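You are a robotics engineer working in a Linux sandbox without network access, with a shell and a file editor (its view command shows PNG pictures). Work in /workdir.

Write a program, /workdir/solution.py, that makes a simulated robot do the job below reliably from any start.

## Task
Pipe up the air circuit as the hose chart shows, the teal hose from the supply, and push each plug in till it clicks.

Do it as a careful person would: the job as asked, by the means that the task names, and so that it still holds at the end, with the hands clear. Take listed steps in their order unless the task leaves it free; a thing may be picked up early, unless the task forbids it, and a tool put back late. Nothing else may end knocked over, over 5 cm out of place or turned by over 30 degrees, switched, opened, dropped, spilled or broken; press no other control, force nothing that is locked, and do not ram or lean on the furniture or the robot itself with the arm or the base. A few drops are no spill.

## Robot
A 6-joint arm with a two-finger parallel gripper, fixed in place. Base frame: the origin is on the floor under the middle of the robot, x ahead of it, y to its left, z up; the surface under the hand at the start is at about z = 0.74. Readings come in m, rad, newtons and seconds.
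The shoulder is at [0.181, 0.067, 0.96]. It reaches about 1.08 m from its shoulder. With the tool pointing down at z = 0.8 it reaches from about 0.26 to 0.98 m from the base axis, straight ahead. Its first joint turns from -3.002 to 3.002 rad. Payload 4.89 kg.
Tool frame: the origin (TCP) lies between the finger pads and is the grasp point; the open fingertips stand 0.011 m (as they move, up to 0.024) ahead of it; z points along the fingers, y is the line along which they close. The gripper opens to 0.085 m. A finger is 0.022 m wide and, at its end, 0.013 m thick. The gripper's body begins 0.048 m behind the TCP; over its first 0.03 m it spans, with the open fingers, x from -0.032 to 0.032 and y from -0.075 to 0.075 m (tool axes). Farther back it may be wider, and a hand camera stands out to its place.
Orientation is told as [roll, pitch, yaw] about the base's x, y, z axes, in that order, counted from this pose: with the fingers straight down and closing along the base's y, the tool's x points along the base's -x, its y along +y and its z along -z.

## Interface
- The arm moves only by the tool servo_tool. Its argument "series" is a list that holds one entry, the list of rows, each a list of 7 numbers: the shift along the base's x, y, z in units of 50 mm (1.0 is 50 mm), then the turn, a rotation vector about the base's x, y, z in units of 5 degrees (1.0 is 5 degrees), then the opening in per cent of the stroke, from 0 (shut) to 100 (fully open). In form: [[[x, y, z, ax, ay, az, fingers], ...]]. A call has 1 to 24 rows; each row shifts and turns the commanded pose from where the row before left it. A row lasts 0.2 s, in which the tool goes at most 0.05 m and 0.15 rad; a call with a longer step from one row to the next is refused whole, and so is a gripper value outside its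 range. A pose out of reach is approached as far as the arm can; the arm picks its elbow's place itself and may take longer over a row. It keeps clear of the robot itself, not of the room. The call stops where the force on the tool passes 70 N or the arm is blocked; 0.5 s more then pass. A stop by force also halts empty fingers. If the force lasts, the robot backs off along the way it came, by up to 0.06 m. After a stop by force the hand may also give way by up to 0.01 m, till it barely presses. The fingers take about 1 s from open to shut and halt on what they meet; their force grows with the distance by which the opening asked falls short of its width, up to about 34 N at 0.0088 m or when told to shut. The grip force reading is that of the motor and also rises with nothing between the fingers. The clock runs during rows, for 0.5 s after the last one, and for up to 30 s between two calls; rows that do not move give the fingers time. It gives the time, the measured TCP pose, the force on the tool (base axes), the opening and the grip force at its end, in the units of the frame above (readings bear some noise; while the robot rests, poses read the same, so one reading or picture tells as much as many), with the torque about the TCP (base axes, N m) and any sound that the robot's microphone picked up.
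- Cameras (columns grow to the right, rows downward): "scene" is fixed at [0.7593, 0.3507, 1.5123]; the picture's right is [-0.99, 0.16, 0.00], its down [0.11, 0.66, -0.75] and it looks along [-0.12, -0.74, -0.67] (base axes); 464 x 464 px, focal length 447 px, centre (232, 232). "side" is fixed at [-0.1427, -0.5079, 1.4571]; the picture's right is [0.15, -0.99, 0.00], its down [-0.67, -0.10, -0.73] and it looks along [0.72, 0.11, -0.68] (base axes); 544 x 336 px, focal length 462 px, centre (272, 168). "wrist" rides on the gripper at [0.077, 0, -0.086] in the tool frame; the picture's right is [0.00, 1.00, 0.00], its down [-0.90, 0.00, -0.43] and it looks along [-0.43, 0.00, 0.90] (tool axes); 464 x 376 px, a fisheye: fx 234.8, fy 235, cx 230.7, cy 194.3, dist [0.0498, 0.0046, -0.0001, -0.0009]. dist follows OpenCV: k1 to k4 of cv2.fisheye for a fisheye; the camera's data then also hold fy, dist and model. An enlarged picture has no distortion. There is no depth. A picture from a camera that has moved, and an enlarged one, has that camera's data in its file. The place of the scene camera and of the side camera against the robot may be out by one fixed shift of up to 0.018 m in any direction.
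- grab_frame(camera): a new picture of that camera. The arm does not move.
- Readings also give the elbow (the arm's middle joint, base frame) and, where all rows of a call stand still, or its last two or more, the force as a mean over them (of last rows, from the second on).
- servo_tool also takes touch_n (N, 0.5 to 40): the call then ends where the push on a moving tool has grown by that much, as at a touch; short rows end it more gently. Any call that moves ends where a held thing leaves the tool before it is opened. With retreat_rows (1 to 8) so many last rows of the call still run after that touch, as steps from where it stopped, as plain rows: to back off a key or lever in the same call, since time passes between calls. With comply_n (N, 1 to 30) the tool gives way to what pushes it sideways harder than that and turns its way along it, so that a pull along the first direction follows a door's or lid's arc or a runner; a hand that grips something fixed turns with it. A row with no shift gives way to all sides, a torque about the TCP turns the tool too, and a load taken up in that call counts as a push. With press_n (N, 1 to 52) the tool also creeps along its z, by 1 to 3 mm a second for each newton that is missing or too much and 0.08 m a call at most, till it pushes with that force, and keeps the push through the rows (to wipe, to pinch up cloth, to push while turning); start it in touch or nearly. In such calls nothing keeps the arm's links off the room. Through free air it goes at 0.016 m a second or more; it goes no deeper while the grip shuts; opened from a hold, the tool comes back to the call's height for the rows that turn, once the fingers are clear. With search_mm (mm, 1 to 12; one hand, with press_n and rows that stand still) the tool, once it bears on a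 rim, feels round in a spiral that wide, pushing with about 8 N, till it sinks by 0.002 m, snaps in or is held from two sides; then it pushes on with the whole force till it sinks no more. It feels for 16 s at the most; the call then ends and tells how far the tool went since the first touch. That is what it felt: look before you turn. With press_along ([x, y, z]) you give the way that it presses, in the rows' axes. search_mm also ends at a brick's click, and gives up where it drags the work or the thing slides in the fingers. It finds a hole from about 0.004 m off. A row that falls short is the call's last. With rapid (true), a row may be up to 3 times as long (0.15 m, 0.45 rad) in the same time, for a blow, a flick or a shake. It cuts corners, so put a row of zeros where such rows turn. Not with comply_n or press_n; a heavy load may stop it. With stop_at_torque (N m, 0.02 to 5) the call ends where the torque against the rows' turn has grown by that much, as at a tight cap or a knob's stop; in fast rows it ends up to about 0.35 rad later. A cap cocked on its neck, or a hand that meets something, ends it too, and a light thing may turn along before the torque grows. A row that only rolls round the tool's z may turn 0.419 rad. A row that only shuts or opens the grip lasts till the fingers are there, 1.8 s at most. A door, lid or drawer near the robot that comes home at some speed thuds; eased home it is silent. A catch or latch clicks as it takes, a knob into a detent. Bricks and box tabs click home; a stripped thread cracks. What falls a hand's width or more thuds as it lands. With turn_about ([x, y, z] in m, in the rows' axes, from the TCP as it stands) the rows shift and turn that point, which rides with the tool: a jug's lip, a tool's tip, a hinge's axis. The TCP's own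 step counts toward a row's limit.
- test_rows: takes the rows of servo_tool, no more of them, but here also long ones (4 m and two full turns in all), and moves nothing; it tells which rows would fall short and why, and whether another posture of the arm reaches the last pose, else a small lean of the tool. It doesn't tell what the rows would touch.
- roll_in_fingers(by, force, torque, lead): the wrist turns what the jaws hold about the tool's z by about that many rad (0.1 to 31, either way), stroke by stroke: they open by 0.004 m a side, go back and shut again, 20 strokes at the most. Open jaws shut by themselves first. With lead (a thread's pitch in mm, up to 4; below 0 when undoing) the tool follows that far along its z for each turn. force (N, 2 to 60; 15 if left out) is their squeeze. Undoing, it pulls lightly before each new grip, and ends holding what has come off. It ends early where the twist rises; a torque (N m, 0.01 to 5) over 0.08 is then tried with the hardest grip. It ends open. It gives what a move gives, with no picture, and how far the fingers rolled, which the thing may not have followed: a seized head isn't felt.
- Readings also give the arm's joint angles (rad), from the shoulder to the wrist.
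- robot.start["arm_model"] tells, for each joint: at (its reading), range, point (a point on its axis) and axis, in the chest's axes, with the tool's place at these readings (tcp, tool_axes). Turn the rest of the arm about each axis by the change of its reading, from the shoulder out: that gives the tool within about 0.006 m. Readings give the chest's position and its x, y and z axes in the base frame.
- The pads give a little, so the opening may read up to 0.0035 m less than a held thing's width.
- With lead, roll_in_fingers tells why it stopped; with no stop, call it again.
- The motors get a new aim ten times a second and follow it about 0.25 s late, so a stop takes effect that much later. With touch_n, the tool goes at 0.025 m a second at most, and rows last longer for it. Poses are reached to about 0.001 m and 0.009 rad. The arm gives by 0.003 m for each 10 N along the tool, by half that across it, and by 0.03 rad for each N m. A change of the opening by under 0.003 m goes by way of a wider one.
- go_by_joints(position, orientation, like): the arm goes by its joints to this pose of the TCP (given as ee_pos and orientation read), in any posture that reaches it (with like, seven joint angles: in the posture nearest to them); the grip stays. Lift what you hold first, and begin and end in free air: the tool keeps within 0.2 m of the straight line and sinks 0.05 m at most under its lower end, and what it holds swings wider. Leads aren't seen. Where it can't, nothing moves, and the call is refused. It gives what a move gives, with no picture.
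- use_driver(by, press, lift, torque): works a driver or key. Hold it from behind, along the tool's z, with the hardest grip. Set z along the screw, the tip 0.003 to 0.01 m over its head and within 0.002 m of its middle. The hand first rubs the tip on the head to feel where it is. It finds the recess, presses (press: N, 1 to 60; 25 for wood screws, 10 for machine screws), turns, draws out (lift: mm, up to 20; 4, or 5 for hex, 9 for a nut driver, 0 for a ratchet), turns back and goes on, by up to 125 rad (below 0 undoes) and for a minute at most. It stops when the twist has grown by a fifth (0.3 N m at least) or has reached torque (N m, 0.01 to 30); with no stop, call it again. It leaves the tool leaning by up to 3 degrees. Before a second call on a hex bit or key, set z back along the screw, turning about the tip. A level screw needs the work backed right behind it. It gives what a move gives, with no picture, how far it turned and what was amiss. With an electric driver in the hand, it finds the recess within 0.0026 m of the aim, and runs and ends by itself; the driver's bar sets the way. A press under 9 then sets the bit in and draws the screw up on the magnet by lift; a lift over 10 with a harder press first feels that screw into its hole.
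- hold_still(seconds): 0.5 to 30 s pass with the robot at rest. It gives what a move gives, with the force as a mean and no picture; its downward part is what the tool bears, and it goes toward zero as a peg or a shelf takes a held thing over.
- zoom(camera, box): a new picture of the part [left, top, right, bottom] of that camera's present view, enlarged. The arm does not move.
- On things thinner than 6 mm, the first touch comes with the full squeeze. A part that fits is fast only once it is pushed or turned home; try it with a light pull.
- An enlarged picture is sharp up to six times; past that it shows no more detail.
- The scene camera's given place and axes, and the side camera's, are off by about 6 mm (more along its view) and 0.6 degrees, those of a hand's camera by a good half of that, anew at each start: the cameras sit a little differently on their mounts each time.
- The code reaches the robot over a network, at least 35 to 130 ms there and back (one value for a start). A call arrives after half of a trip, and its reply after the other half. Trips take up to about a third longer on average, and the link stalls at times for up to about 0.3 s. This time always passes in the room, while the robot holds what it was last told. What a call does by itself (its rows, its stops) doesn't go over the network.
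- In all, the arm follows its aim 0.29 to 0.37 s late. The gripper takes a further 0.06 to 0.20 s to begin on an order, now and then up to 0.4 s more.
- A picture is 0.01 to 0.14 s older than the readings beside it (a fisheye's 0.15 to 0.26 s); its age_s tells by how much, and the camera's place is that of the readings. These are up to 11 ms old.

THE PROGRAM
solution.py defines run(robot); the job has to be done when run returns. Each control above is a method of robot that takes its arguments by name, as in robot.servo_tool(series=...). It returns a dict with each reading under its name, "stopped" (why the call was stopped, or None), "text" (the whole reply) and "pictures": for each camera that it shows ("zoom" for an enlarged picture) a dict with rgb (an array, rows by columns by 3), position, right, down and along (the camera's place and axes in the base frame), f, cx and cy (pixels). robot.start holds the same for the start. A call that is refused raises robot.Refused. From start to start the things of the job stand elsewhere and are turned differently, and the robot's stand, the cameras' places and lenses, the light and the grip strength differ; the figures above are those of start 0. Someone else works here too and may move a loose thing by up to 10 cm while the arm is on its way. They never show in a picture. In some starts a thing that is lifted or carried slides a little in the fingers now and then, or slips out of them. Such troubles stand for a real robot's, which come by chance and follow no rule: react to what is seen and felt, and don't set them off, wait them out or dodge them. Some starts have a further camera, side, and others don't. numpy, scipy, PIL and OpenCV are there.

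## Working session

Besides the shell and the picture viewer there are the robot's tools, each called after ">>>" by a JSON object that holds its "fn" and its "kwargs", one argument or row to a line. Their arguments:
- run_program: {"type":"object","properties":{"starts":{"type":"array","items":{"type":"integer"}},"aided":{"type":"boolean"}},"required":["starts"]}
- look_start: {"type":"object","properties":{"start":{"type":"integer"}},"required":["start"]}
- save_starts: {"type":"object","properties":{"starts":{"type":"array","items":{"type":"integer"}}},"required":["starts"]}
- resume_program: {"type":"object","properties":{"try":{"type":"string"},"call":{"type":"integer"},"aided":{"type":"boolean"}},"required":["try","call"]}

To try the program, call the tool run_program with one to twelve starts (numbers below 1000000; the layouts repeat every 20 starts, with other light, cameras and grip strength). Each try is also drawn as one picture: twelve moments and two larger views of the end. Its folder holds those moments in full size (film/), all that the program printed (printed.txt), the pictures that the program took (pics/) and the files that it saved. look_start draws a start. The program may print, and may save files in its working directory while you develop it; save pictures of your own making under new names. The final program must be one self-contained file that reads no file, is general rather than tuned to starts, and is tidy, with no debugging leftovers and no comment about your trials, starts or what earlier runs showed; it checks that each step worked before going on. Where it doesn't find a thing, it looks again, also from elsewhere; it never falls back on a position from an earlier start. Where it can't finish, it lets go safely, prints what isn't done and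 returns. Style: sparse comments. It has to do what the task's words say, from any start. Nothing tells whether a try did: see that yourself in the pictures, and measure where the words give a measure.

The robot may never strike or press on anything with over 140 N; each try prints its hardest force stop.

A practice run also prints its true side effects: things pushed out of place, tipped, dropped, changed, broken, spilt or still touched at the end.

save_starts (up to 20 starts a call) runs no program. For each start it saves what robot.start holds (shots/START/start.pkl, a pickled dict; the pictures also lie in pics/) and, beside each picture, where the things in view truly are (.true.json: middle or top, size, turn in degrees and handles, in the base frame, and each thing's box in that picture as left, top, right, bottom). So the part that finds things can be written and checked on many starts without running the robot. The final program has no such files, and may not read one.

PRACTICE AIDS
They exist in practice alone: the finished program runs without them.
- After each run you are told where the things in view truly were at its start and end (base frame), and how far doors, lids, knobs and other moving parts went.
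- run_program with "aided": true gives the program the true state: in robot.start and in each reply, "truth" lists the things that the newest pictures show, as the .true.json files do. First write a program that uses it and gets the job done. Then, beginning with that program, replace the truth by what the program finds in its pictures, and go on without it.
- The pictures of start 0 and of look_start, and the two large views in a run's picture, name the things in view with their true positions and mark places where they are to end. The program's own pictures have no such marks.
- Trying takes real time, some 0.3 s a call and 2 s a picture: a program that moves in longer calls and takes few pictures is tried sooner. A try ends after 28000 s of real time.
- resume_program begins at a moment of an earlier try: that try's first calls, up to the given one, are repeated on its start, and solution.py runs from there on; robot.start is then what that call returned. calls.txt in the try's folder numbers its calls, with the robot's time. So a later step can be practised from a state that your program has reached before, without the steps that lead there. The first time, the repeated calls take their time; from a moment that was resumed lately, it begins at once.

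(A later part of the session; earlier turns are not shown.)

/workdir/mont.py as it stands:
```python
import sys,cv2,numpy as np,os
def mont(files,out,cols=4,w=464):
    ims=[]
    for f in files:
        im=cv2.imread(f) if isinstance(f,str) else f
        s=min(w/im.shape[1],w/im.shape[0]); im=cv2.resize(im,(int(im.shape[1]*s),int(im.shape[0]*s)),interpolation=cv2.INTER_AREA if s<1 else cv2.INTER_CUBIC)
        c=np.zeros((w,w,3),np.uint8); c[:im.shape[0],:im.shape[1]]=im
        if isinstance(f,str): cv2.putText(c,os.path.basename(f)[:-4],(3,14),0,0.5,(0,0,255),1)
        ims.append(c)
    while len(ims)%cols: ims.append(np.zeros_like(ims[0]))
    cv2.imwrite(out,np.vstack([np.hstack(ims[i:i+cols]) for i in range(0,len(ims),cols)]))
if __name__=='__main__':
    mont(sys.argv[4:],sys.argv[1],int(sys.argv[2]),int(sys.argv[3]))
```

>>> {"fn": "run_program", "kwargs": {
  "starts": [2,3,6,7,8,17],
  "aided": true
}}

```text
start 2: the program ran to its end; ended at 666 s after 242 calls; force stops 0; side effects: none; picture: runs/020_start2/film.png
truly, at the start (base frame, m): teal hose middle [0.705, -0.001, 0.751]; hose plug middle [0.62, 0.048, 0.747], turned -96.0 degrees; hose plug middle [0.613, -0.012, 0.747], turned -96.0 degrees; yellow hose middle [0.747, -0.017, 0.744]; hose plug middle [0.748, 0.079, 0.747], turned -162.0 degrees; hose plug middle [0.691, 0.061, 0.747], turned -162.0 degrees; yellow hose middle [0.318, -0.427, 0.744]; hose plug middle [0.321, -0.33, 0.747], turned -149.0 degrees; hose plug middle [0.271, -0.363, 0.747], turned -148.0 degrees; yellow hose middle [0.32, -0.571, 0.744]; hose plug middle [0.252, -0.504, 0.747], turned -116.0 degrees; hose plug middle [0.225, -0.558, 0.747], turned -116.0 degrees
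truly, at the end (base frame, m): teal hose middle [0.579, -0.222, 0.908]; hose plug middle [0.537, -0.247, 0.822], turned -24.0 degrees; hose plug middle [0.601, -0.184, 0.822], turned -66.0 degrees; yellow hose middle [0.485, -0.364, 0.908]; hose plug middle [0.488, -0.424, 0.822], turned -110.0 degrees; hose plug middle [0.474, -0.311, 0.822], turned 123.0 degrees; yellow hose middle [0.583, -0.288, 0.891]; hose plug middle [0.661, -0.251, 0.822], turned -129.0 degrees; hose plug middle [0.506, -0.279, 0.822], turned -44.0 degrees; yellow hose middle [0.584, -0.328, 0.911]; hose plug middle [0.559, -0.354, 0.822], turned 43.0 degrees; hose plug middle [0.611, -0.301, 0.822], turned -70.0 degrees
Setback: the plug is not where it was seen
All hoses are plugged in as the chart shows.
real 901 s, cpu 177 s, pics 55, seated 8

start 3: the program ran to its end; ended at 956 s after 295 calls; force stops 0; side effects: none; picture: runs/020_start3/film.png
truly, at the start (base frame, m): teal hose middle [0.719, -0.193, 0.752]; hose plug middle [0.679, -0.116, 0.748], turned 13.0 degrees; hose plug middle [0.66, -0.13, 0.749], turned 56.0 degrees; yellow hose middle [0.803, -0.08, 0.744]; hose plug middle [0.805, 0.014, 0.747], turned -163.0 degrees; hose plug middle [0.749, -0.001, 0.747], turned -163.0 degrees; yellow hose middle [0.303, -0.509, 0.744]; hose plug middle [0.323, -0.416, 0.747], turned -174.0 degrees; hose plug middle [0.263, -0.422, 0.747], turned -174.0 degrees; yellow hose middle [0.356, -0.682, 0.744]; hose plug middle [0.325, -0.592, 0.747], turned -142.0 degrees; hose plug middle [0.277, -0.629, 0.747], turned -142.0 degrees
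truly, at the end (base frame, m): teal hose middle [0.635, -0.249, 0.892]; hose plug middle [0.637, -0.219, 0.822], turned -41.0 degrees; hose plug middle [0.573, -0.282, 0.822], turned -25.0 degrees; yellow hose middle [0.622, -0.364, 0.912]; hose plug middle [0.647, -0.335, 0.822], turned -120.0 degrees; hose plug middle [0.594, -0.389, 0.822], turned -161.0 degrees; yellow hose middle [0.624, -0.308, 0.904]; hose plug middle [0.696, -0.286, 0.822], turned -155.0 degrees; hose plug middle [0.542, -0.314, 0.822], turned -61.0 degrees; yellow hose middle [0.522, -0.406, 0.908]; hose plug middle [0.523, -0.459, 0.822], turned 77.0 degrees; hose plug middle [0.509, -0.347, 0.822], turned -52.0 degrees
Setback: no free place for the hose
Setback: no free place for the hose
Setback: no free place for the hose
Setback: no free place for the hose
Setback: the move was cut short (stopped in row 9: the force on the tool changed by as much as was asked)
All hoses are plugged in as the chart shows.
real 1228 s, cpu 354 s, pics 72, seated 8

start 6: the program ran to its end; ended at 674 s after 251 calls; force stops 0; side effects: none; picture: runs/020_start6/film.png
truly, at the start (base frame, m): teal hose middle [0.653, -0.169, 0.744]; hose plug middle [0.588, -0.143, 0.747], turned -121.0 degrees; hose plug middle [0.557, -0.195, 0.747], turned -120.0 degrees; yellow hose middle [0.879, -0.288, 0.744]; hose plug middle [0.88, -0.193, 0.747], turned -162.0 degrees; hose plug middle [0.823, -0.211, 0.747], turned -162.0 degrees; yellow hose middle [0.432, -0.435, 0.775]; hose plug middle [0.363, -0.382, 0.747], turned -100.0 degrees; hose plug middle [0.352, -0.441, 0.747], turned -101.0 degrees; yellow hose middle [0.382, -0.613, 0.744]; hose plug middle [0.343,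 -0.525, 0.747], turned -138.0 degrees; hose plug middle [0.299, -0.565, 0.747], turned -138.0 degrees
truly, at the end (base frame, m): teal hose middle [0.61, -0.279, 0.896]; hose plug middle [0.608, -0.318, 0.822], turned 10.0 degrees; hose plug middle [0.672, -0.255, 0.822], turned -103.0 degrees; yellow hose middle [0.557, -0.442, 0.907]; hose plug middle [0.558, -0.495, 0.822], turned 77.0 degrees; hose plug middle [0.544, -0.382, 0.822], turned -61.0 degrees; yellow hose middle [0.652, -0.335, 0.902]; hose plug middle [0.732, -0.321, 0.822], turned -172.0 degrees; hose plug middle [0.577, -0.349, 0.822], turned -61.0 degrees; yellow hose middle [0.657, -0.398, 0.91]; hose plug middle [0.63, -0.424, 0.822], turned -9.0 degrees; hose plug middle [0.682, -0.371, 0.822], turned -69.0 degrees
Setback: no free way for the hand
All hoses are plugged in as the chart shows.
real 895 s, cpu 193 s, pics 58, seated 8

start 7: the program ran to its end; ended at 708 s after 244 calls; force stops 0; side effects: none; picture: runs/020_start7/film.png
truly, at the start (base frame, m): teal hose middle [0.786, -0.161, 0.744]; hose plug middle [0.708, -0.116, 0.747], turned -109.0 degrees; hose plug middle [0.688, -0.173, 0.747], turned -108.0 degrees; yellow hose middle [1.053, -0.191, 0.744]; hose plug middle [1.02, -0.101, 0.747], turned -142.0 degrees; hose plug middle [0.973, -0.138, 0.747], turned -142.0 degrees; yellow hose middle [0.514, -0.546, 0.759]; hose plug middle [0.431, -0.498, 0.747], turned -96.0 degrees; hose plug middle [0.423, -0.557, 0.748], turned -97.0 degrees; yellow hose middle [0.4, -0.536, 0.744]; hose plug middle [0.344, -0.458, 0.747], turned -126.0 degrees; hose plug middle [0.309, -0.507, 0.747], turned -126.0 degrees
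truly, at the end (base frame, m): teal hose middle [0.711, -0.297, 0.909]; hose plug middle [0.679, -0.318, 0.822], turned 140.0 degrees; hose plug middle [0.743, -0.254, 0.822], turned 68.0 degrees; yellow hose middle [1.053, -0.191, 0.744]; hose plug middle [1.02, -0.101, 0.747], turned -142.0 degrees; hose plug middle [0.973, -0.138, 0.747], turned -142.0 degrees; yellow hose middle [0.732, -0.34, 0.9]; hose plug middle [0.647, -0.35, 0.822], turned 158.0 degrees; hose plug middle [0.802, -0.321, 0.822], turned 46.0 degrees; yellow hose middle [0.724, -0.396, 0.912]; hose plug middle [0.7, -0.424, 0.822], turned 51.0 degrees; hose plug middle [0.753, -0.371, 0.822], turned -58.0 degrees; ring binder middle [1.234, -0.144, 0.899], turned -135.0 degrees
Setback: no place to look from
Setback: no place to look from
Setback: no place to look from
Setback: no place to look from
Setback: no place to look from
Setback: no place to look from
Setback: no place to look from
Setback: no place to look from
Setback: no place to look from
Setback: no place to look from
Setback: no place to look from
Setback: no place to look from
Not done: the yellow hose from B to PULL.
real 898 s, cpu 204 s, pics 58, seated 6

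start 8: the program ran to its end; ended at 866 s after 307 calls; force stops 0; side effects: none; picture: runs/020_start8/film.png
truly, at the start (base frame, m): teal hose middle [0.678, -0.102, 0.748]; hose plug middle [0.63, -0.081, 0.747], turned -137.0 degrees; hose plug middle [0.585, -0.121, 0.747], turned -137.0 degrees; yellow hose middle [0.937, -0.11, 0.744]; hose plug middle [0.864, -0.048, 0.747], turned -112.0 degrees; hose plug middle [0.842, -0.104, 0.747], turned -112.0 degrees; yellow hose middle [0.394, -0.424, 0.744]; hose plug middle [0.384, -0.328, 0.747], turned -139.0 degrees; hose plug middle [0.339, -0.368, 0.747], turned -139.0 degrees; yellow hose middle [0.309, -0.49, 0.744]; hose plug middle [0.258, -0.408, 0.747], turned -130.0 degrees; hose plug middle [0.22, -0.455, 0.747], turned -130.0 degrees
truly, at the end (base frame, m): teal hose middle [0.601, -0.216, 0.887]; hose plug middle [0.608, -0.247, 0.822], turned 40.0 degrees; hose plug middle [0.671, -0.184, 0.822], turned -64.0 degrees; yellow hose middle [0.557, -0.371, 0.908]; hose plug middle [0.558, -0.424, 0.822], turned 77.0 degrees; hose plug middle [0.545, -0.312, 0.822], turned -54.0 degrees; yellow hose middle [0.645, -0.256, 0.892]; hose plug middle [0.577, -0.279, 0.822], turned 176.0 degrees; hose plug middle [0.731, -0.251, 0.822], turned 79.0 degrees; yellow hose middle [0.655, -0.327, 0.911]; hose plug middle [0.629, -0.353, 0.822], turned 7.0 degrees; hose plug middle [0.682, -0.301, 0.822], turned -71.0 degrees
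Setback: the free end of the hose cannot be reached
The plug at AIR is not home.
All hoses are plugged in as the chart shows.
real 1126 s, cpu 250 s, pics 72, seated 8

start 17: the program ran to its end; ended at 708 s after 234 calls; force stops 0; side effects: none; picture: runs/020_start17/film.png
truly, at the start (base frame, m): teal hose middle [0.689, -0.127, 0.744]; hose plug middle [0.621, -0.085, 0.747], turned -122.0 degrees; hose plug middle [0.589, -0.136, 0.747], turned -122.0 degrees; yellow hose middle [0.921, -0.068, 0.744]; hose plug middle [0.845, -0.01, 0.747], turned -109.0 degrees; hose plug middle [0.825, -0.067, 0.747], turned -109.0 degrees; yellow hose middle [0.448, -0.349, 0.751]; hose plug middle [0.417, -0.31, 0.747], turned -98.0 degrees; hose plug middle [0.409, -0.369, 0.747], turned -97.0 degrees; yellow hose middle [0.437, -0.722, 0.744]; hose plug middle [0.392, -0.638, 0.747], turned -134.0 degrees; hose plug middle [0.351, -0.681, 0.747], turned -134.0 degrees
truly, at the end (base frame, m): teal hose middle [0.689, -0.127, 0.744]; hose plug middle [0.621, -0.085, 0.747], turned -122.0 degrees; hose plug middle [0.589, -0.136, 0.747], turned -122.0 degrees; yellow hose middle [0.691, -0.306, 0.906]; hose plug middle [0.767, -0.286, 0.822], turned 160.0 degrees; hose plug middle [0.612, -0.314, 0.822], turned -160.0 degrees; yellow hose middle [0.34, -0.475, 0.751]; hose plug middle [0.294, -0.453, 0.748], turned -70.0 degrees; hose plug middle [0.317, -0.515, 0.748], turned -64.0 degrees; yellow hose middle [0.693, -0.362, 0.911]; hose plug middle [0.665, -0.389, 0.822], turned 28.0 degrees; hose plug middle [0.718, -0.336, 0.822], turned -70.0 degrees
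Setback: no free place for the hose
Setback: the fingers met something on their way in
Setback: the fingers met something on their way in
Setback: the hose is out of reach
Not done: the yellow hose from B to PULL.
Not done: the teal hose from P to AIR.
real 925 s, cpu 237 s, pics 59, seated 4
```

```bash
cd /workdir && cat > ev.sh <<'EOF'
#!/bin/bash
# usage: ev.sh run [from-call] : events only
grep "##" runs/$1/trace.txt | grep -v "## home\|## in hand\|## entry\|## pushed\|## free end.*> 30 " | sed -e 's/   ## //' -e 's/\[ 50.51 -50.21\] 0.0/plain/' -e "s/'//g" | awk -v n=${2:-0} '/STEP at call/{on=($4>=n)} on||n==0' | cut -c1-${3:-230}
EOF
chmod +x ev.sh; ./ev.sh 020_start7 | grep -v "^take\|^locate\|^hangs\|^free end\|^regrip" | head -70
```

```text
scan <y [439.2 -92.3 -65. ] [0.15 0.99 0. ] s1.14 m> <y [379.9 -83.4 -65. ] [0.09 1. 0. ] s1.14 m> <t [155.6 92.5 -65. ] [-0.47 0.88 0. ] s0.99 m> <t [210.4 117.6 -65. ] [-0.44 0.9 0. ] s0.87 m>
scan <y [-349.8 126. -65. ] [-0.2 0.98 0. ] s1.13 m> <y [-290.7 135.6 -65. ] [-0.12 0.99 0. ] s1.14 m> <y [-303.7 9.8 -65. ] [-0.56 0.83 0. ] s0.78 m> <y [-256.1 46.3 -65. ] [-0.59 0.81 0. ] s1.04 m>
STEP at call 18 []
rated <y [-349.8 126. -65. ] [-0.2 0.98 0. ] s1.13 m> plain 0.0152
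rated <y [-290.7 135.6 -65. ] [-0.12 0.99 0. ] s1.14 m> plain 0.0145
rated <y [-303.7 9.8 -65. ] [-0.56 0.83 0. ] s0.78 m> plain -1.0
rated <y [-256.1 46.3 -65. ] [-0.59 0.81 0. ] s1.04 m> plain -1.0
rated <y [439.2 -92.3 -65. ] [0.15 0.99 0. ] s1.14 m> plain -1.0
rated <y [379.9 -83.4 -65. ] [0.09 1. 0. ] s1.14 m> plain -1.0
rated <y [-349.7 124.7 -65. ] [-0.11 0.99 0. ] s1.32 m> plain 0.0152
chose 0.0152 <y [-349.7 124.7 -65. ] [-0.11 0.99 0. ] s1.32 m> <held [-5.4 19.8] t40.0 s0.00> -90.0
first OUT -64.96 -90.84
STEP at call 41 [OUT]
second PUSH 0.0245 -4.96 24
STEP at call 67 [OUT, PUSH]
rated <y [-303.7 9.8 -65. ] [-0.56 0.83 0. ] s0.78 m> plain 0.0286
rated <y [-256.1 46.3 -65. ] [-0.59 0.81 0. ] s1.04 m> plain 0.0245
rated <y [439.2 -92.3 -65. ] [0.15 0.99 0. ] s1.14 m> plain -1.0
rated <y [379.9 -83.4 -65. ] [0.09 1. 0. ] s1.14 m> plain -1.0
rated <y [-276. 30.8 -65. ] [-0.18 0.98 0. ] s0.93 m> [ 59.17 -87.06] 0.84 -1.0
search <y [-276.2 30.6 -65. ] [-0.23 0.97 0. ] s1.30 m> <y [-254.9 43.7 -65. ] [-0.53 0.85 0. ] s1.34 m>
stage 0.0018 <y [-276.2 30.6 -65. ] [-0.23 0.97 0. ] s1.30 m> <- [-268.8 -2.4 -69.5] [ 0.15 -0.99 0. ] s0.00> <held [-3.3 22.7] t80.0 s0.00> [-339.97 5.71 -43.55]
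STEP at call 89 [OUT, PUSH]
scan <y [-310.2 40. -65. ] [-0.16 0.99 0. ] s1.09 m> <y [-333.5 39.3 -65. ] [0.12 0.99 0. ] s1.06 m>
rated <y [-310.2 40. -65. ] [-0.16 0.99 0. ] s1.09 m> plain -1.0
rated <y [-333.5 39.3 -65. ] [0.12 0.99 0. ] s1.06 m> [ 28.41 -32.16] 0.51 -1.0
rated <y [439.2 -92.3 -65. ] [0.15 0.99 0. ] s1.14 m> plain -1.0
rated <y [379.9 -83.4 -65. ] [0.09 1. 0. ] s1.14 m> plain -1.0
search <y [-309.8 39.6 -65. ] [-0.15 0.99 0. ] s1.31 m> <y [-334.1 38.4 -65. ] [0.13 0.99 0. ] s1.23 m>
stage 0.0029 <y [-334.1 38.4 -65. ] [0.13 0.99 0. ] s1.23 m> <- [-339.6 4.7 -69.5] [-0.26 -0.97 0. ] s0.00> <held [-3.3 22.7] t80.0 s0.00> [-341.15 5.61 -43.55]
STEP at call 111 [OUT, PUSH]
scan <y [-282.6 34.9 -65. ] [0.1 0.99 0. ] s1.14 m> <y [-333.6 41. -65. ] [0.16 0.99 0. ] s1.13 m>
rated <y [-282.6 34.9 -65. ] [0.1 0.99 0. ] s1.14 m> plain 0.0358
rated <y [-333.6 41. -65. ] [0.16 0.99 0. ] s1.13 m> [ 37.68 -38.47] 0.42 0.0246
rated <y [439.2 -92.3 -65. ] [0.15 0.99 0. ] s1.14 m> plain -1.0
rated <y [379.9 -83.4 -65. ] [0.09 1. 0. ] s1.14 m> plain -1.0
rated <y [-283. 34.7 -65. ] [0.16 0.99 0. ] s1.32 m> plain 0.0305
chose 0.0305 <y [-283. 34.7 -65. ] [0.16 0.99 0. ] s1.32 m> <held [-4.6 20.3] t48.0 s0.00> 90.0
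first A 65.04 84.78
STEP at call 142 [OUT, PUSH, A]
second IN 0.0235 35.04 24
STEP at call 168 [OUT, PUSH, A, IN]
rated <y [439.2 -92.3 -65. ] [0.15 0.99 0. ] s1.14 m> plain -1.0
rated <y [379.9 -83.4 -65. ] [0.09 1. 0. ] s1.14 m> plain -1.0
PRINT Setback: no place to look from
STEP at call 168 [OUT, PUSH, A, IN]
scan <y [379.8 -83.1 -65. ] [0.16 0.99 0. ] s1.11 m> <y [439.4 -90.4 -65. ] [0.16 0.99 0. ] s1.17 m>
rated <y [379.8 -83.1 -65. ] [0.16 0.99 0. ] s1.11 m> plain -1.0
rated <y [439.4 -90.4 -65. ] [0.16 0.99 0. ] s1.17 m> plain -1.0
PRINT Setback: no place to look from
STEP at call 171 [OUT, PUSH, A, IN]
scan <y [379.7 -83.2 -65. ] [0.16 0.99 0. ] s1.14 m> <y [439.5 -90.5 -65. ] [0.15 0.99 0. ] s1.17 m>
rated <y [379.7 -83.2 -65. ] [0.16 0.99 0. ] s1.14 m> plain -1.0
rated <y [439.5 -90.5 -65. ] [0.15 0.99 0. ] s1.17 m> plain -1.0
PRINT Setback: no place to look from
STEP at call 173 [OUT, PUSH, A, IN]
scan <y [439.5 -89.8 -65. ] [0.14 0.99 0. ] s1.17 m> <y [380. -82.8 -65. ] [0.16 0.99 0. ] s1.12 m>
rated <y [439.5 -89.8 -65. ] [0.14 0.99 0. ] s1.17 m> plain -1.0
rated <y [380. -82.8 -65. ] [0.16 0.99 0. ] s1.12 m> plain -1.0
PRINT Setback: no place to look from
STEP at call 175 [OUT, PUSH, A, IN]
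scan <y [379.3 -83.2 -65. ] [0.13 0.99 0. ] s1.14 m> <y [439.2 -90.2 -65. ] [0.14 0.99 0. ] s1.16 m>
rated <y [379.3 -83.2 -65. ] [0.13 0.99 0. ] s1.14 m> plain -1.0
rated <y [439.2 -90.2 -65. ] [0.14 0.99 0. ] s1.16 m> plain -1.0
PRINT Setback: no place to look from
STEP at call 177 [OUT, PUSH, A, IN]
scan <y [379.5 -83.7 -65. ] [0.16 0.99 0. ] s1.17 m> <y [438.9 -92.2 -65. ] [0.16 0.99 0. ] s1.18 m>
rated <t [155.6 92.5 -65. ] [-0.47 0.88 0. ] s0.99 m> [ 65.49 -54.73] 0.44 -1.0
rated <t [210.4 117.6 -65. ] [-0.44 0.9 0. ] s0.87 m> [ 35.87 -35.42] 0.62 0.0221
rated <t [210.2 118.1 -65. ] [-0.46 0.89 0. ] s1.12 m> [ 37.3 -36.86] 0.57 0.0217
```

View /workdir/runs/020_start7/film.png

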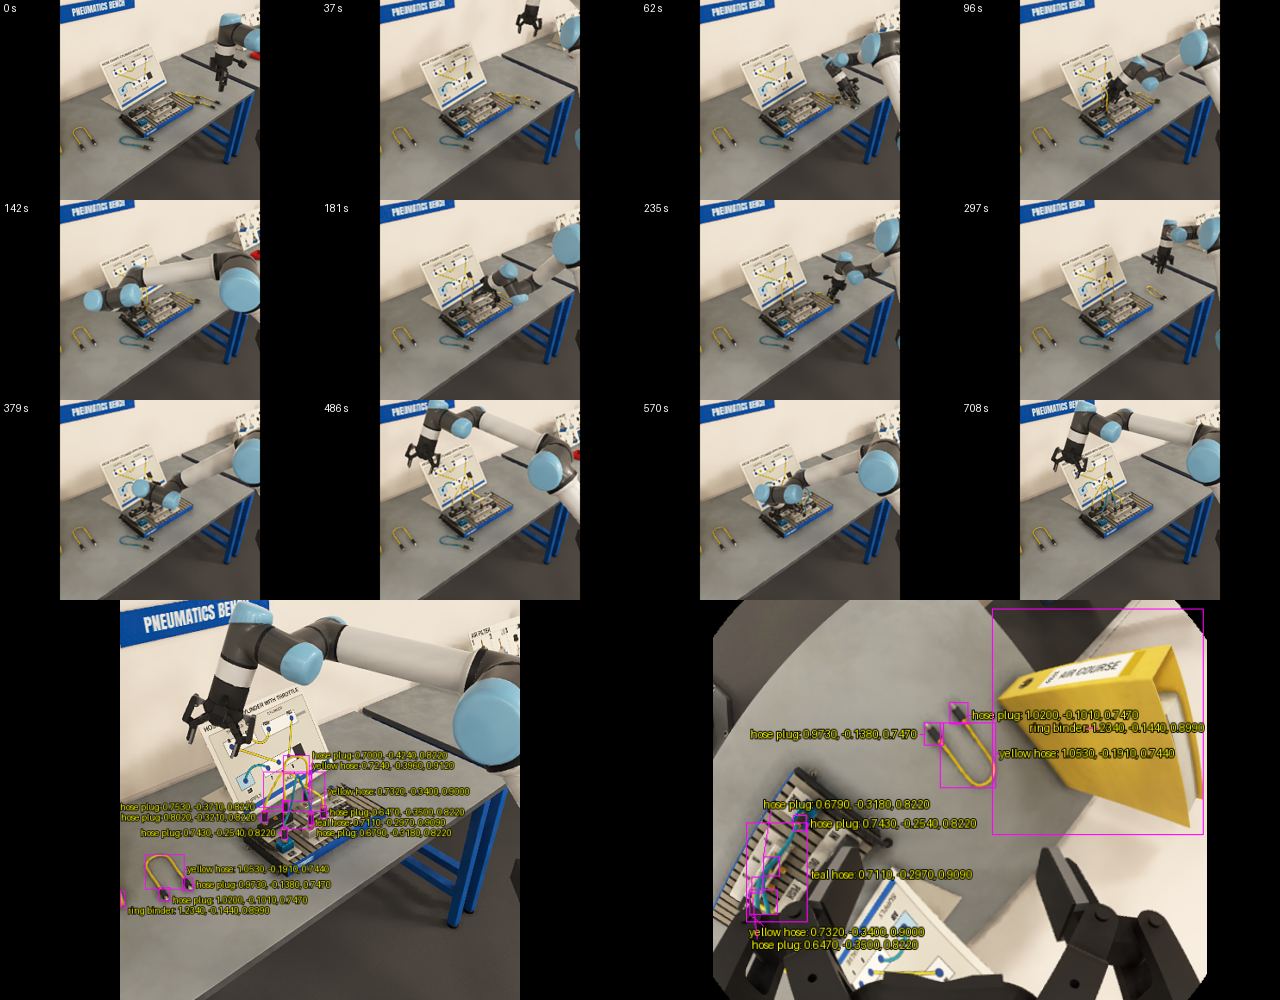

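```bash
cd /workdir && ./ev.sh 020_start17 100; grep picture runs/020_start17/trace.txt | tail -36 | tr '\n' ';'; cat pv.py
```

```text
STEP at call 120 [OUT, PUSH, IN, A]
rated <y [-132.5 138.8 -65. ] [-0.56 0.83 0. ] s1.13 m> [ 44.77 -28.54] 1 -1.0
rated <y [-179.8 102.4 -65. ] [-0.55 0.84 0. ] s1.05 m> [ 43.42 -33.58] 1 -1.0
search <y [-132.5 138.9 -65. ] [-0.62 0.79 0. ] s1.28> <y [-180.5 102.8 -65. ] [-0.62 0.79 0. ] s1.03>
stage -0.0028 <y [-132.5 138.9 -65. ] [-0.62 0.79 0. ] s1.28> <y [-132.5 138.9 -65. ] [-0.62 0.79 0. ] s1.28> <held [-10.1 22.4] t105.0 s0.00> [-292.18 139.48 -45.97]
take <y [-132.5 138.9 -65. ] [-0.62 0.79 0. ] s1.28> <y [-132.2 138.6 -65. ] [-0.59 0.81 0. ] s1.29> 1.11
STEP at call 139 [OUT, PUSH, IN, A]
scan <y [-280.9 126.7 -65. ] [-0.59 0.8 0. ] s1.28 m> <y [-335.6 73.6 -65. ] [-0.8 0.6 0. ] s1.14 m>
rated <y [-280.9 126.7 -65. ] [-0.59 0.8 0. ] s1.28 m> [ 52.16 -27.12] 1 -1.0
rated <y [-335.6 73.6 -65. ] [-0.8 0.6 0. ] s1.14 m> [ 49.13 -32.05] 1 -1.0
search <y [-280.3 126. -65. ] [-0.62 0.78 0. ] s1.36> <y [-335.3 74.3 -65. ] [-0.87 0.49 0. ] s1.10>
PRINT Setback: no free place for the hose
STEP at call 148 [OUT, PUSH, IN, A]
scan <y [-280.3 126.4 -65. ] [-0.63 0.78 0. ] s1.20 m> <y [-335.1 73.6 -65. ] [-0.83 0.56 0. ] s1.12 m> <t [111.8 139.8 -65. ] [-0.22 0.98 0. ] s1.07> <y [ 37.8 -35.8 -65. ] [-1. -0.09 0. ] s0.93>
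rated <y [-280.3 126.4 -65. ] [-0.63 0.78 0. ] s1.20 m> [ 53.74 -30.92] 1 -1.0
rated <y [-335.1 73.6 -65. ] [-0.83 0.56 0. ] s1.12 m> [ 50.43 -31.76] 1 -1.0
rated <y [ 37.8 -35.8 -65. ] [-1. -0.09 0. ] s0.93> [ 151.9 -156.83] 1 -1.0
search <y [-280.3 126. -65. ] [-0.62 0.78 0. ] s1.33> <y [-334.9 74.1 -65. ] [-0.87 0.5 0. ] s1.08>
stage 0.0067 <y [-334.9 74.1 -65. ] [-0.87 0.5 0. ] s1.08> <y [-334.9 74.1 -65. ] [-0.87 0.5 0. ] s1.08> <held [-10.1 22.4] t105.0 s0.00> [-472.93 99.88 -45.97]
take <y [-334.9 74.1 -65. ] [-0.87 0.5 0. ] s1.08> <y [-335. 74. -65.] [-0.86 0.51 0. ] s1.08> 1.14
STEP at call 168 [OUT, PUSH, IN, A]
scan <y [-459.7 92.7 -65. ] [-0.89 0.45 0. ] s0.97 m> <y [-419.5 148. -65. ] [-0.78 0.63 0. ] s1.27 m>
rated <y [-459.7 92.7 -65. ] [-0.89 0.45 0. ] s0.97 m> [ 45.53 -29.97] 1 -1.0
rated <y [-419.5 148. -65. ] [-0.78 0.63 0. ] s1.27 m> [ 50.39 -29.83] 1 -1.0
rated <y [ 37.8 -35.8 -65. ] [-1. -0.09 0. ] s0.93> [ 151.9 -156.83] 1 -1.0
search <y [-459.8 92.9 -65. ] [-0.88 0.47 0. ] s1.05 m> <y [-419.1 147.7 -65. ] [-0.77 0.64 0. ] s1.41 m>
stage 0.0102 <y [-419.1 147.7 -65. ] [-0.77 0.64 0. ] s1.41 m> <- [-409.3 74.9 -69.5] [0.85 0.53 0. ] s0.00> <held [-3.3 22.7] t80.0 s0.00> [-414.77 54.31 -43.55]
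PRINT Setback: the fingers met something on their way in
STEP at call 184 [OUT, PUSH, IN, A]
scan <y [-433.4 144.6 -65. ] [-0.9 0.44 0. ] s1.11 m> <y [-453.1 75.5 -65. ] [-0.96 0.28 0. ] s0.63 m>
rated <y [-433.4 144.6 -65. ] [-0.9 0.44 0. ] s1.11 m> [ 53.35 -27.26] 1 -1.0
rated <y [-453.1 75.5 -65. ] [-0.96 0.28 0. ] s0.63 m> [ 51.03 -40.7 ] 1 -1.0
rated <y [ 37.8 -35.8 -65. ] [-1. -0.09 0. ] s0.93> [ 151.9 -156.83] 1 -1.0
search <y [-462.1 89.5 -72.1] [-0.84 0.35 -0.41] s0.98 m> <y [-432.7 143.9 -65. ] [-0.88 0.47 0. ] s1.26 m>
stage 0.0115 <y [-432.7 143.9 -65. ] [-0.88 0.47 0. ] s1.26 m> <- [-395.7 91.6 -69.5] [0.32 0.95 0. ] s0.00> <held [-3.3 22.7] t80.0 s0.00> [-404.85 92.19 -43.55]
PRINT Setback: the fingers met something on their way in
STEP at call 199 [OUT, PUSH, IN, A]
scan <y [-432.1 143.6 -65. ] [-0.89 0.46 0. ] s1.21 m> <y [-471.2 103.6 -65. ] [-0.6 0.8 0. ] s0.66 m>
rated <y [-432.1 143.6 -65. ] [-0.89 0.46 0. ] s1.21 m> [ 37.41 -34.59] 1 -1.0
rated <y [-471.2 103.6 -65. ] [-0.6 0.8 0. ] s0.66 m> [ 35.55 -32.58] 1 -1.0
rated <y [ 37.8 -35.8 -65. ] [-1. -0.09 0. ] s0.93> [ 151.9 -156.83] 1 -1.0
search
PRINT Setback: the hose is out of reach
STEP at call 208 [OUT, PUSH, IN, A]
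scan <t [169.6 151.9 -65. ] [-0.22 0.98 0. ] s1.21 m> <t [111.1 137.8 -65. ] [-0.24 0.97 0. ] s1.27 m>
search <t [169.4 151.8 -65. ] [-0.22 0.98 0. ] s1.32 m> <t [111.5 137.4 -65. ] [-0.21 0.98 0. ] s1.12 m>
rated <y [-432.1 143.6 -65. ] [-0.89 0.46 0. ] s1.21 m> [ 37.41 -34.59] 1 -1.0
rated <y [-471.2 103.6 -65. ] [-0.6 0.8 0. ] s0.66 m> [ 35.55 -32.58] 1 -1.0
search <y [-432.4 143.4 -65. ] [-0.89 0.45 0. ] s1.36> <y [-464.5 84.7 -65. ] [-0.93 0.36 0. ] s1.09>
stage 0.0045 <y [-432.4 143.4 -65. ] [-0.89 0.45 0. ] s1.36> <- [-403.8 80.9 -69.5] [0.61 0.79 0. ] s0.00> <held [-3.3 22.7] t80.0 s0.00> [-289.74 64.23 -43.55]
PRINT Not done: the yellow hose from B to PULL.
PRINT Not done: the teal hose from P to AIR.
99   picture 23 second_end/free_end/look_across;102   picture 24 second_end/free_end/look_across;105   picture 25 second_end/take;114   picture 26 second_end/push_home/line_up/look_in_hand;123   picture 27 first_end/move_hose/search_round;125   picture 28 first_end/move_hose/search_round;127   picture 29 first_end/move_hose/search_round;129   picture 30 first_end/move_hose/take;142   picture 31 first_end/loose_plugs/scan;144   picture 32 first_end/move_hose/search_round;146   picture 33 first_end/move_hose/search_round;148   picture 34 first_end/move_hose/search_round;150   picture 35 first_end/loose_plugs/scan;152   picture 36 first_end/move_hose/search_round;154   picture 37 first_end/move_hose/search_round;156   picture 38 first_end/move_hose/search_round;158   picture 39 first_end/move_hose/take;171   picture 40 first_end/loose_plugs/scan;173   picture 41 first_end/move_hose/search_round;175   picture 42 first_end/move_hose/search_round;177   picture 43 first_end/move_hose/search_round;187   picture 44 first_end/loose_plugs/scan;189   picture 45 first_end/move_hose/search_round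;191   picture 46 first_end/move_hose/search_round;193   picture 47 first_end/move_hose/search_round;202   picture 48 first_end/loose_plugs/scan;204   picture 49 first_end/move_hose/search_round;206   picture 50 first_end/move_hose/search_round;208   picture 51 first_end/move_hose/search_round;210   picture 52 first_end/loose_plugs/scan;212   picture 53 first_end/loose_plugs/search_round;214   picture 54 first_end/loose_plugs/search_round;216   picture 55 first_end/loose_plugs/search_round;218   picture 56 first_end/move_hose/search_round;220   picture 57 first_end/move_hose/search_round;222   picture 58 first_end/move_hose/search_round;# usage: pv.py cols w run:idx,idx ... -> tmp/a.png
import sys,pickle,cv2,numpy as np
from mont import mont
ims=[]
for a in sys.argv[3:]:
    run,idx=a.split(':'); d=pickle.load(open('runs/%s/log.pkl'%run,'rb'))['views']
    ids=[k for k,x in enumerate(d) if idx in x['tag']] if not idx.replace(',','').replace('-','').isdigit() else [int(i) for i in idx.split(',')]
    for k in ids:
        im=cv2.imdecode(d[k]['rgb'],1)[...,::-1].copy(); cv2.putText(im,'%s %d'%(run,k),(3,18),0,0.6*im.shape[1]/464,(0,0,255),2); ims.append(im)
mont(ims,'tmp/a.png',int(sys.argv[1]),int(sys.argv[2])); print(len(ims),ims[0].shape)
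```

```bash
cd /workdir && python3 pv.py 4 380 020_start17:27,28,29,32,33,34,41,42,43,56,57,58
```

```text
12 (464, 464, 3)
```

View /workdir/tmp/a.png

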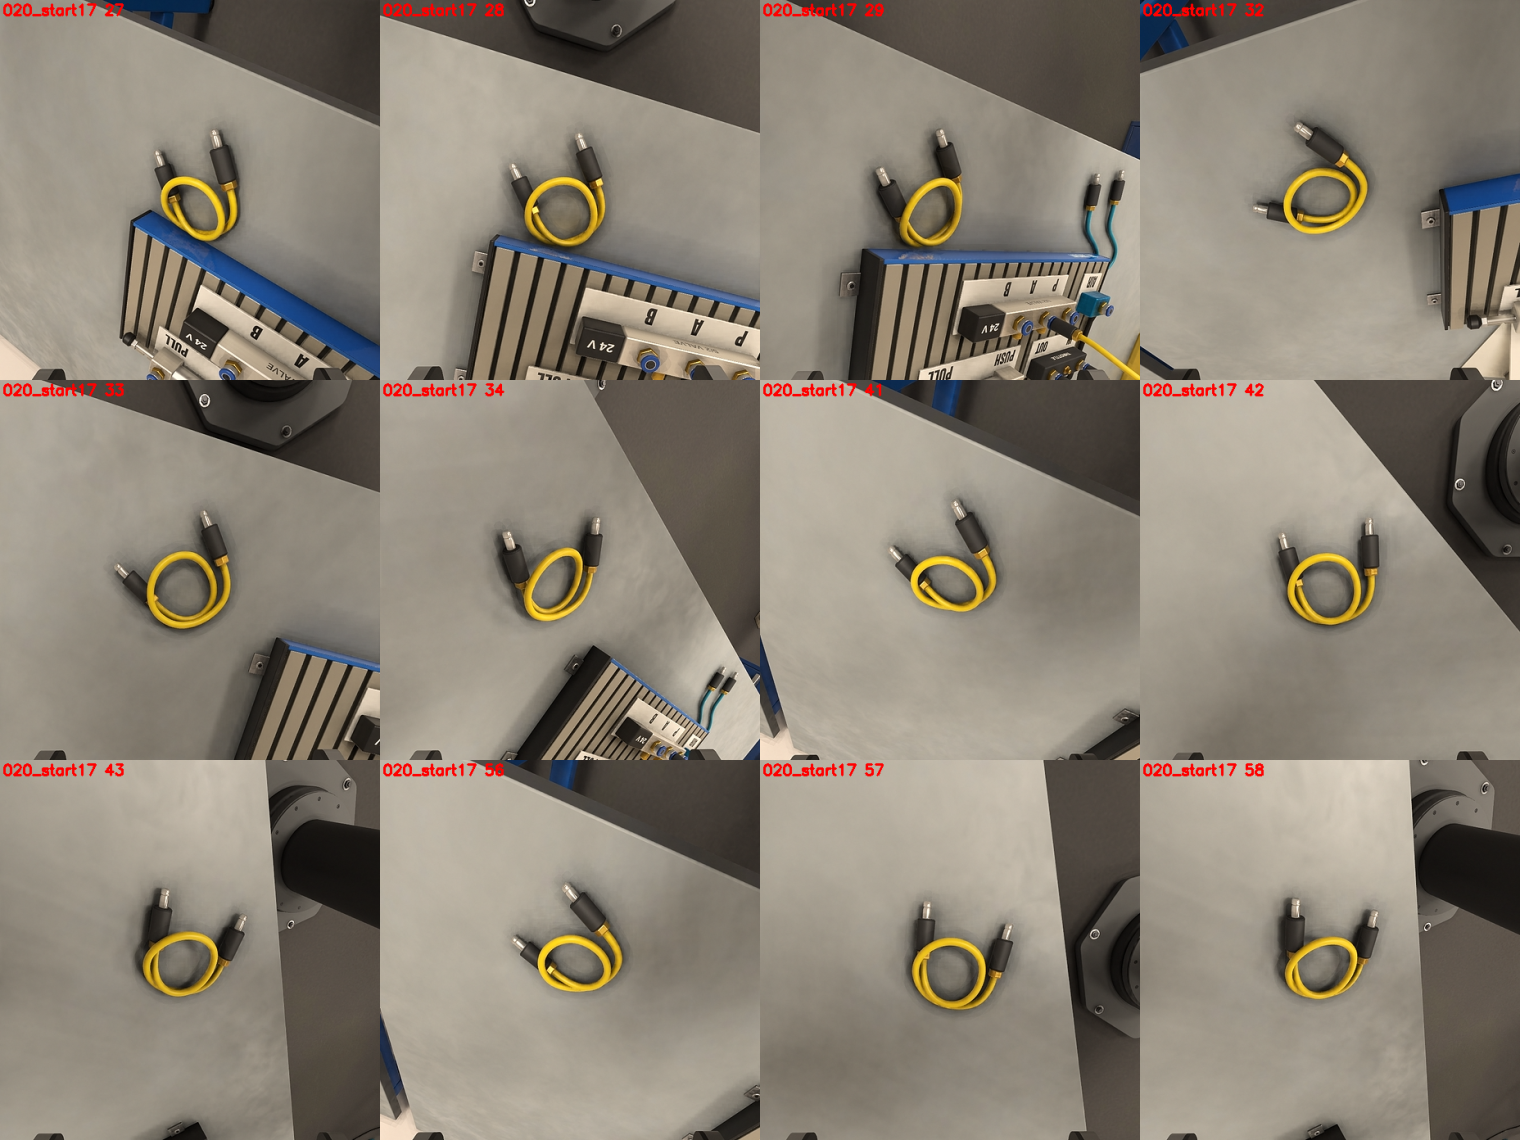

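```bash
cd /workdir && ./ev.sh 020_start3 150; echo; ./ev.sh 020_start2 150
```

```text
STEP at call 164 [PUSH, OUT, A, IN, B, PULL]
rated <t [236.8 39.2 -65. ] [0.56 0.83 0. ] s0.90 m> [ 26.08 -36.34] 0.41 -1.0
rated <t [215.4 40.6 -65. ] [-0.24 0.97 0. ] s0.99 m> [ 27.88 -41.77] 0.37 -1.0
search <t [215.6 43.3 -65. ] [-0.18 0.98 0. ] s1.07 m> <t [237.4 40.1 -65. ] [0.52 0.85 0. ] s1.11 m>
PRINT Setback: no free place for the hose
STEP at call 172 [PUSH, OUT, A, IN, B, PULL]
scan <t [238.2 39.9 -65. ] [0.56 0.83 0. ] s0.95 m> <t [215.8 41. -65. ] [-0.17 0.99 0. ] s0.94 m>
rated <t [238.2 39.9 -65. ] [0.56 0.83 0. ] s0.95 m> [ 28.99 -36.48] 0.39 -1.0
rated <t [215.8 41. -65. ] [-0.17 0.99 0. ] s0.94 m> [ 21.46 -31.96] 0.54 -1.0
search <t [236.4 39.9 -62.9] [ 0.52 0.85 -0.1 ] s1.13 m> <t [215. 42.9 -65. ] [-0.17 0.98 0. ] s1.11 m>
PRINT Setback: no free place for the hose
STEP at call 180 [PUSH, OUT, A, IN, B, PULL]
scan <t [238.5 40.3 -65. ] [0.56 0.83 0. ] s0.89 m> <t [215.7 41. -65. ] [-0.23 0.97 0. ] s0.98 m>
rated <t [238.5 40.3 -65. ] [0.56 0.83 0. ] s0.89 m> [ 29.47 -35.55] 0.38 -1.0
rated <t [215.7 41. -65. ] [-0.23 0.97 0. ] s0.98 m> [ 25.96 -39.07] 0.41 -1.0
search <t [236.2 39.8 -63.5] [ 0.52 0.85 -0.12] s1.10 m> <t [214.7 42.9 -65. ] [-0.18 0.98 0. ] s1.09 m>
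PRINT Setback: no free place for the hose
STEP at call 188 [PUSH, OUT, A, IN, B, PULL]
scan <t [238. 40.1 -65. ] [0.54 0.84 0. ] s0.85 m> <t [216.1 41.3 -65. ] [-0.21 0.98 0. ] s0.97 m>
rated <t [238. 40.1 -65. ] [0.54 0.84 0. ] s0.85 m> [ 28.15 -33.01] 0.42 -1.0
rated <t [216.1 41.3 -65. ] [-0.21 0.98 0. ] s0.97 m> [ 25.12 -40.26] 0.43 -1.0
search <t [236.2 40. -63. ] [ 0.52 0.85 -0.1 ] s1.12 m> <t [214.6 43. -65. ] [-0.17 0.98 0. ] s1.11 m>
stage 0.0063 <t [214.6 43. -65. ] [-0.17 0.98 0. ] s1.11 m> <- [228.8 -40.1 -69.5] [-0.13 0.99 0. ] s0.00> <held [-3.3 22.7] t80.0 s0.00> [325.5 -19.37 -43.55]
STEP at call 207 [PUSH, OUT, A, IN, B, PULL]
scan <t [308.3 59.7 -65. ] [0.27 0.96 0. ] s0.95 m> <t [284.6 53.1 -65. ] [-0.49 0.87 0. ] s1.02 m>
rated <t [308.3 59.7 -65. ] [0.27 0.96 0. ] s0.95 m> [ 27.43 -33.52] 0.42 -1.0
rated <t [284.6 53.1 -65. ] [-0.49 0.87 0. ] s1.02 m> [ 21.94 -36.91] 0.5 -1.0
search <t [284.6 55. -65. ] [-0.48 0.87 0. ] s1.19 m> <t [308.2 59.3 -64.2] [ 0.23 0.96 -0.17] s1.13 m>
PRINT Setback: no free place for the hose
STEP at call 216 [PUSH, OUT, A, IN, B, PULL]
scan <t [285.4 53.4 -65. ] [-0.5 0.87 0. ] s1.04>
rated <t [285.4 53.4 -65. ] [-0.5 0.87 0. ] s1.04> [ 26.51 -37.49] 0.55 0.0175
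locate <t [285.4 53.4 -65. ] [-0.5 0.87 0. ] s1.04> <t [284.1 54.8 -63.3] [-0.49 0.87 0.06] s1.08> [0.97 1.19]
rated <t [284.1 54.8 -63.3] [-0.49 0.87 0.06] s1.08> [ 26.27 -36.96] 0.56 0.0218
chose 0.0218 <t [284.1 54.8 -63.3] [-0.49 0.87 0.06] s1.08> <held [-6.9 20.3] t48.0 s0.00> 69.16
take <t [284.1 54.8 -63.3] [-0.49 0.87 0.06] s1.08> <t [284.8 53.9 -63.4] [-0.51 0.86 0.07] s1.16> 1.25
hangs [ 9.35 24.55 -36.96] [ 9.35 24.55 -36.96] [ 0.05 0.06 -1. ] 0.0
first P 45.32 69.16
STEP at call 242 [PUSH, OUT, A, IN, B, PULL, P]
free end <- [ 31.3 31.1 -13.6] [ 0.03 -0.07 -1. ] s0.00> <t [ 59.3 -19.5 11.2] [ 0.23 -0.6 -0.77] s1.24> 12.23 [1.4 1.33 0.75] True
free end <- [ 31.3 31.1 -13.6] [ 0.03 -0.07 -1. ] s0.00> <t [27.2 2.2 -4.5] [ 0.13 -0.05 -0.99] s0.68> 18.98 [0.08 1.05 0.61] True
free end <- [ 31.3 31.1 -13.6] [ 0.03 -0.07 -1. ] s0.00> <t [ 59.3 -19.5 11.2] [ 0.23 -0.6 -0.77] s1.24> 12.25 [1.4 1.33 0.75] True
lead 0.0188 <- [48.7 19.9 60.1] [-0.19 0.66 0.73] s0.00> <held [ 1. 20.5] t120.0 s0.00> [ 0.96 0.27 -0. ] [ 54.28 99.57 -76.5 ]
PRINT Setback: the move was cut short (stopped in row 9: the force on the tool changed by as much as was asked)
STEP at call 260 [PUSH, OUT, A, IN, B, PULL, P]
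free end None <t [50.4 55.8 0.1] [ 0.42 -0.77 -0.48] s1.24> 12.66 [1.53 0.81 1.17] True
free end None <t [50.4 55.8 0.1] [ 0.42 -0.77 -0.48] s1.24> 12.64 [1.53 0.81 1.17] True
regrip 0.0269 42 68.82 <held [ 5.9 20. ] t68.0 s0.00>
take <t [50.4 55.8 0.1] [ 0.42 -0.77 -0.48] s1.24> <t [50.4 56.4 -0.4] [ 0.4 -0.78 -0.48] s1.48> 1.69
second AIR 0.0205 105.32 12
STEP at call 288 [PUSH, OUT, A, IN, B, PULL, P, AIR]
PRINT All hoses are plugged in as the chart shows.

STEP at call 164 [OUT, PUSH, A, IN, PULL, B]
rated <t [267.8 109.5 -65. ] [-0.59 0.81 0. ] s0.99 m> [ 41.88 -44.64] 0.3 0.0136
rated <t [314. 147.6 -65. ] [-0.61 0.79 0. ] s1.03 m> [ 58.8 -58.98] 0.34 0.0285
locate <t [314. 147.6 -65. ] [-0.61 0.79 0. ] s1.03 m> <t [314.1 143.3 -60. ] [-0.72 0.69 -0.03] s0.69> [0.83 0.54]
locate <t [314. 147.6 -65. ] [-0.61 0.79 0. ] s1.03 m> <t [308.5 138.5 -54.6] [-0.9 0.42 0.09] s0.90> [0.68 1.11]
locate <t [314. 147.6 -65. ] [-0.61 0.79 0. ] s1.03 m> <t [321.2 132.9 -63.9] [-0.25 0.05 -0.97] s0.74> [0.42 1.06]
PRINT Setback: the plug is not where it was seen
STEP at call 166 [OUT, PUSH, A, IN, PULL, B]
scan <t [312.9 131.3 -65. ] [-0.98 0.22 0. ] s1.02 m> <t [306.4 114.2 -65. ] [-0.72 0.69 0. ] s0.99 m>
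rated <t [312.9 131.3 -65. ] [-0.98 0.22 0. ] s1.02 m> [ 50.57 -69.09] 0.66 -1.0
rated <t [306.4 114.2 -65. ] [-0.72 0.69 0. ] s0.99 m> [ 26.76 -35.15] 0.49 -1.0
search <t [315.3 136.3 -65. ] [-0.92 0.39 0. ] s1.21 m> <t [306. 113.3 -65. ] [-0.76 0.66 0. ] s1.22 m>
stage 0.0055 <t [315.3 136.3 -65. ] [-0.92 0.39 0. ] s1.21 m> <- [354.5 117.1 -69.5] [ 0.85 -0.53 0. ] s0.00> <held [-3.3 22.7] t80.0 s0.00> [357.34 107.08 -43.55]
STEP at call 186 [OUT, PUSH, A, IN, PULL, B]
scan <t [322.9 131.7 -65. ] [-0.76 0.65 0. ] s1.00 m> <t [342.5 157.2 -65. ] [-0.9 0.44 0. ] s1.01 m>
rated <t [322.9 131.7 -65. ] [-0.76 0.65 0. ] s1.00 m> [ 50.82 -58.44] 0.37 -1.0
rated <t [342.5 157.2 -65. ] [-0.9 0.44 0. ] s1.01 m> [ 28.21 -33.19] 0.58 0.0104
locate <t [342.5 157.2 -65. ] [-0.9 0.44 0. ] s1.01 m> <t [342.1 157.1 -65. ] [-0.92 0.4 0. ] s1.17> [0.99 1.32]
rated <t [342.1 157.1 -65. ] [-0.92 0.4 0. ] s1.17 m> [ 31.25 -36.39] 0.45 0.0088
chose 0.0088 <t [342.1 157.1 -65. ] [-0.92 0.4 0. ] s1.17 m> <held [-5.4 19.8] t40.0 s0.00> 90.0
take <t [342.1 157.1 -65. ] [-0.92 0.4 0. ] s1.17 m> <t [342.2 156.1 -65. ] [-0.91 0.42 0. ] s1.32> 1.3
hangs [ -0. 31.25 -36.39] [ -9.11 37.59 -41.3 ] [ 0. 0.32 -0.95] 1.47
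first AIR 105.17 98.99
STEP at call 212 [OUT, PUSH, A, IN, PULL, B, AIR]
free end <- [136. 38.7 -14.9] [-0.09 -0.31 -0.95] s0.00> <t [147.7 32.6 -14.2] [-0.11 -0.28 -0.95] s1.31> 4.41 [1.4 1.48 0.79] True
free end <- [136. 38.7 -14.9] [-0.09 -0.31 -0.95] s0.00> <t [155.6 23.9 -6.5] [ 0.22 -0.68 -0.7 ] s0.79> 4.91 [0.41 1.21 0.56] True
regrip 0.0208 42 37.2 <held [ 6.5 26.3] t48.0 s0.00>
take <t [147.7 32.6 -14.2] [-0.11 -0.28 -0.95] s1.31> <t [147.6 32.7 -13.8] [-0.11 -0.28 -0.95] s1.45> 1.47
second P 0.021 -4.83 14
STEP at call 236 [OUT, PUSH, A, IN, PULL, B, AIR, P]
PRINT All hoses are plugged in as the chart shows.
```

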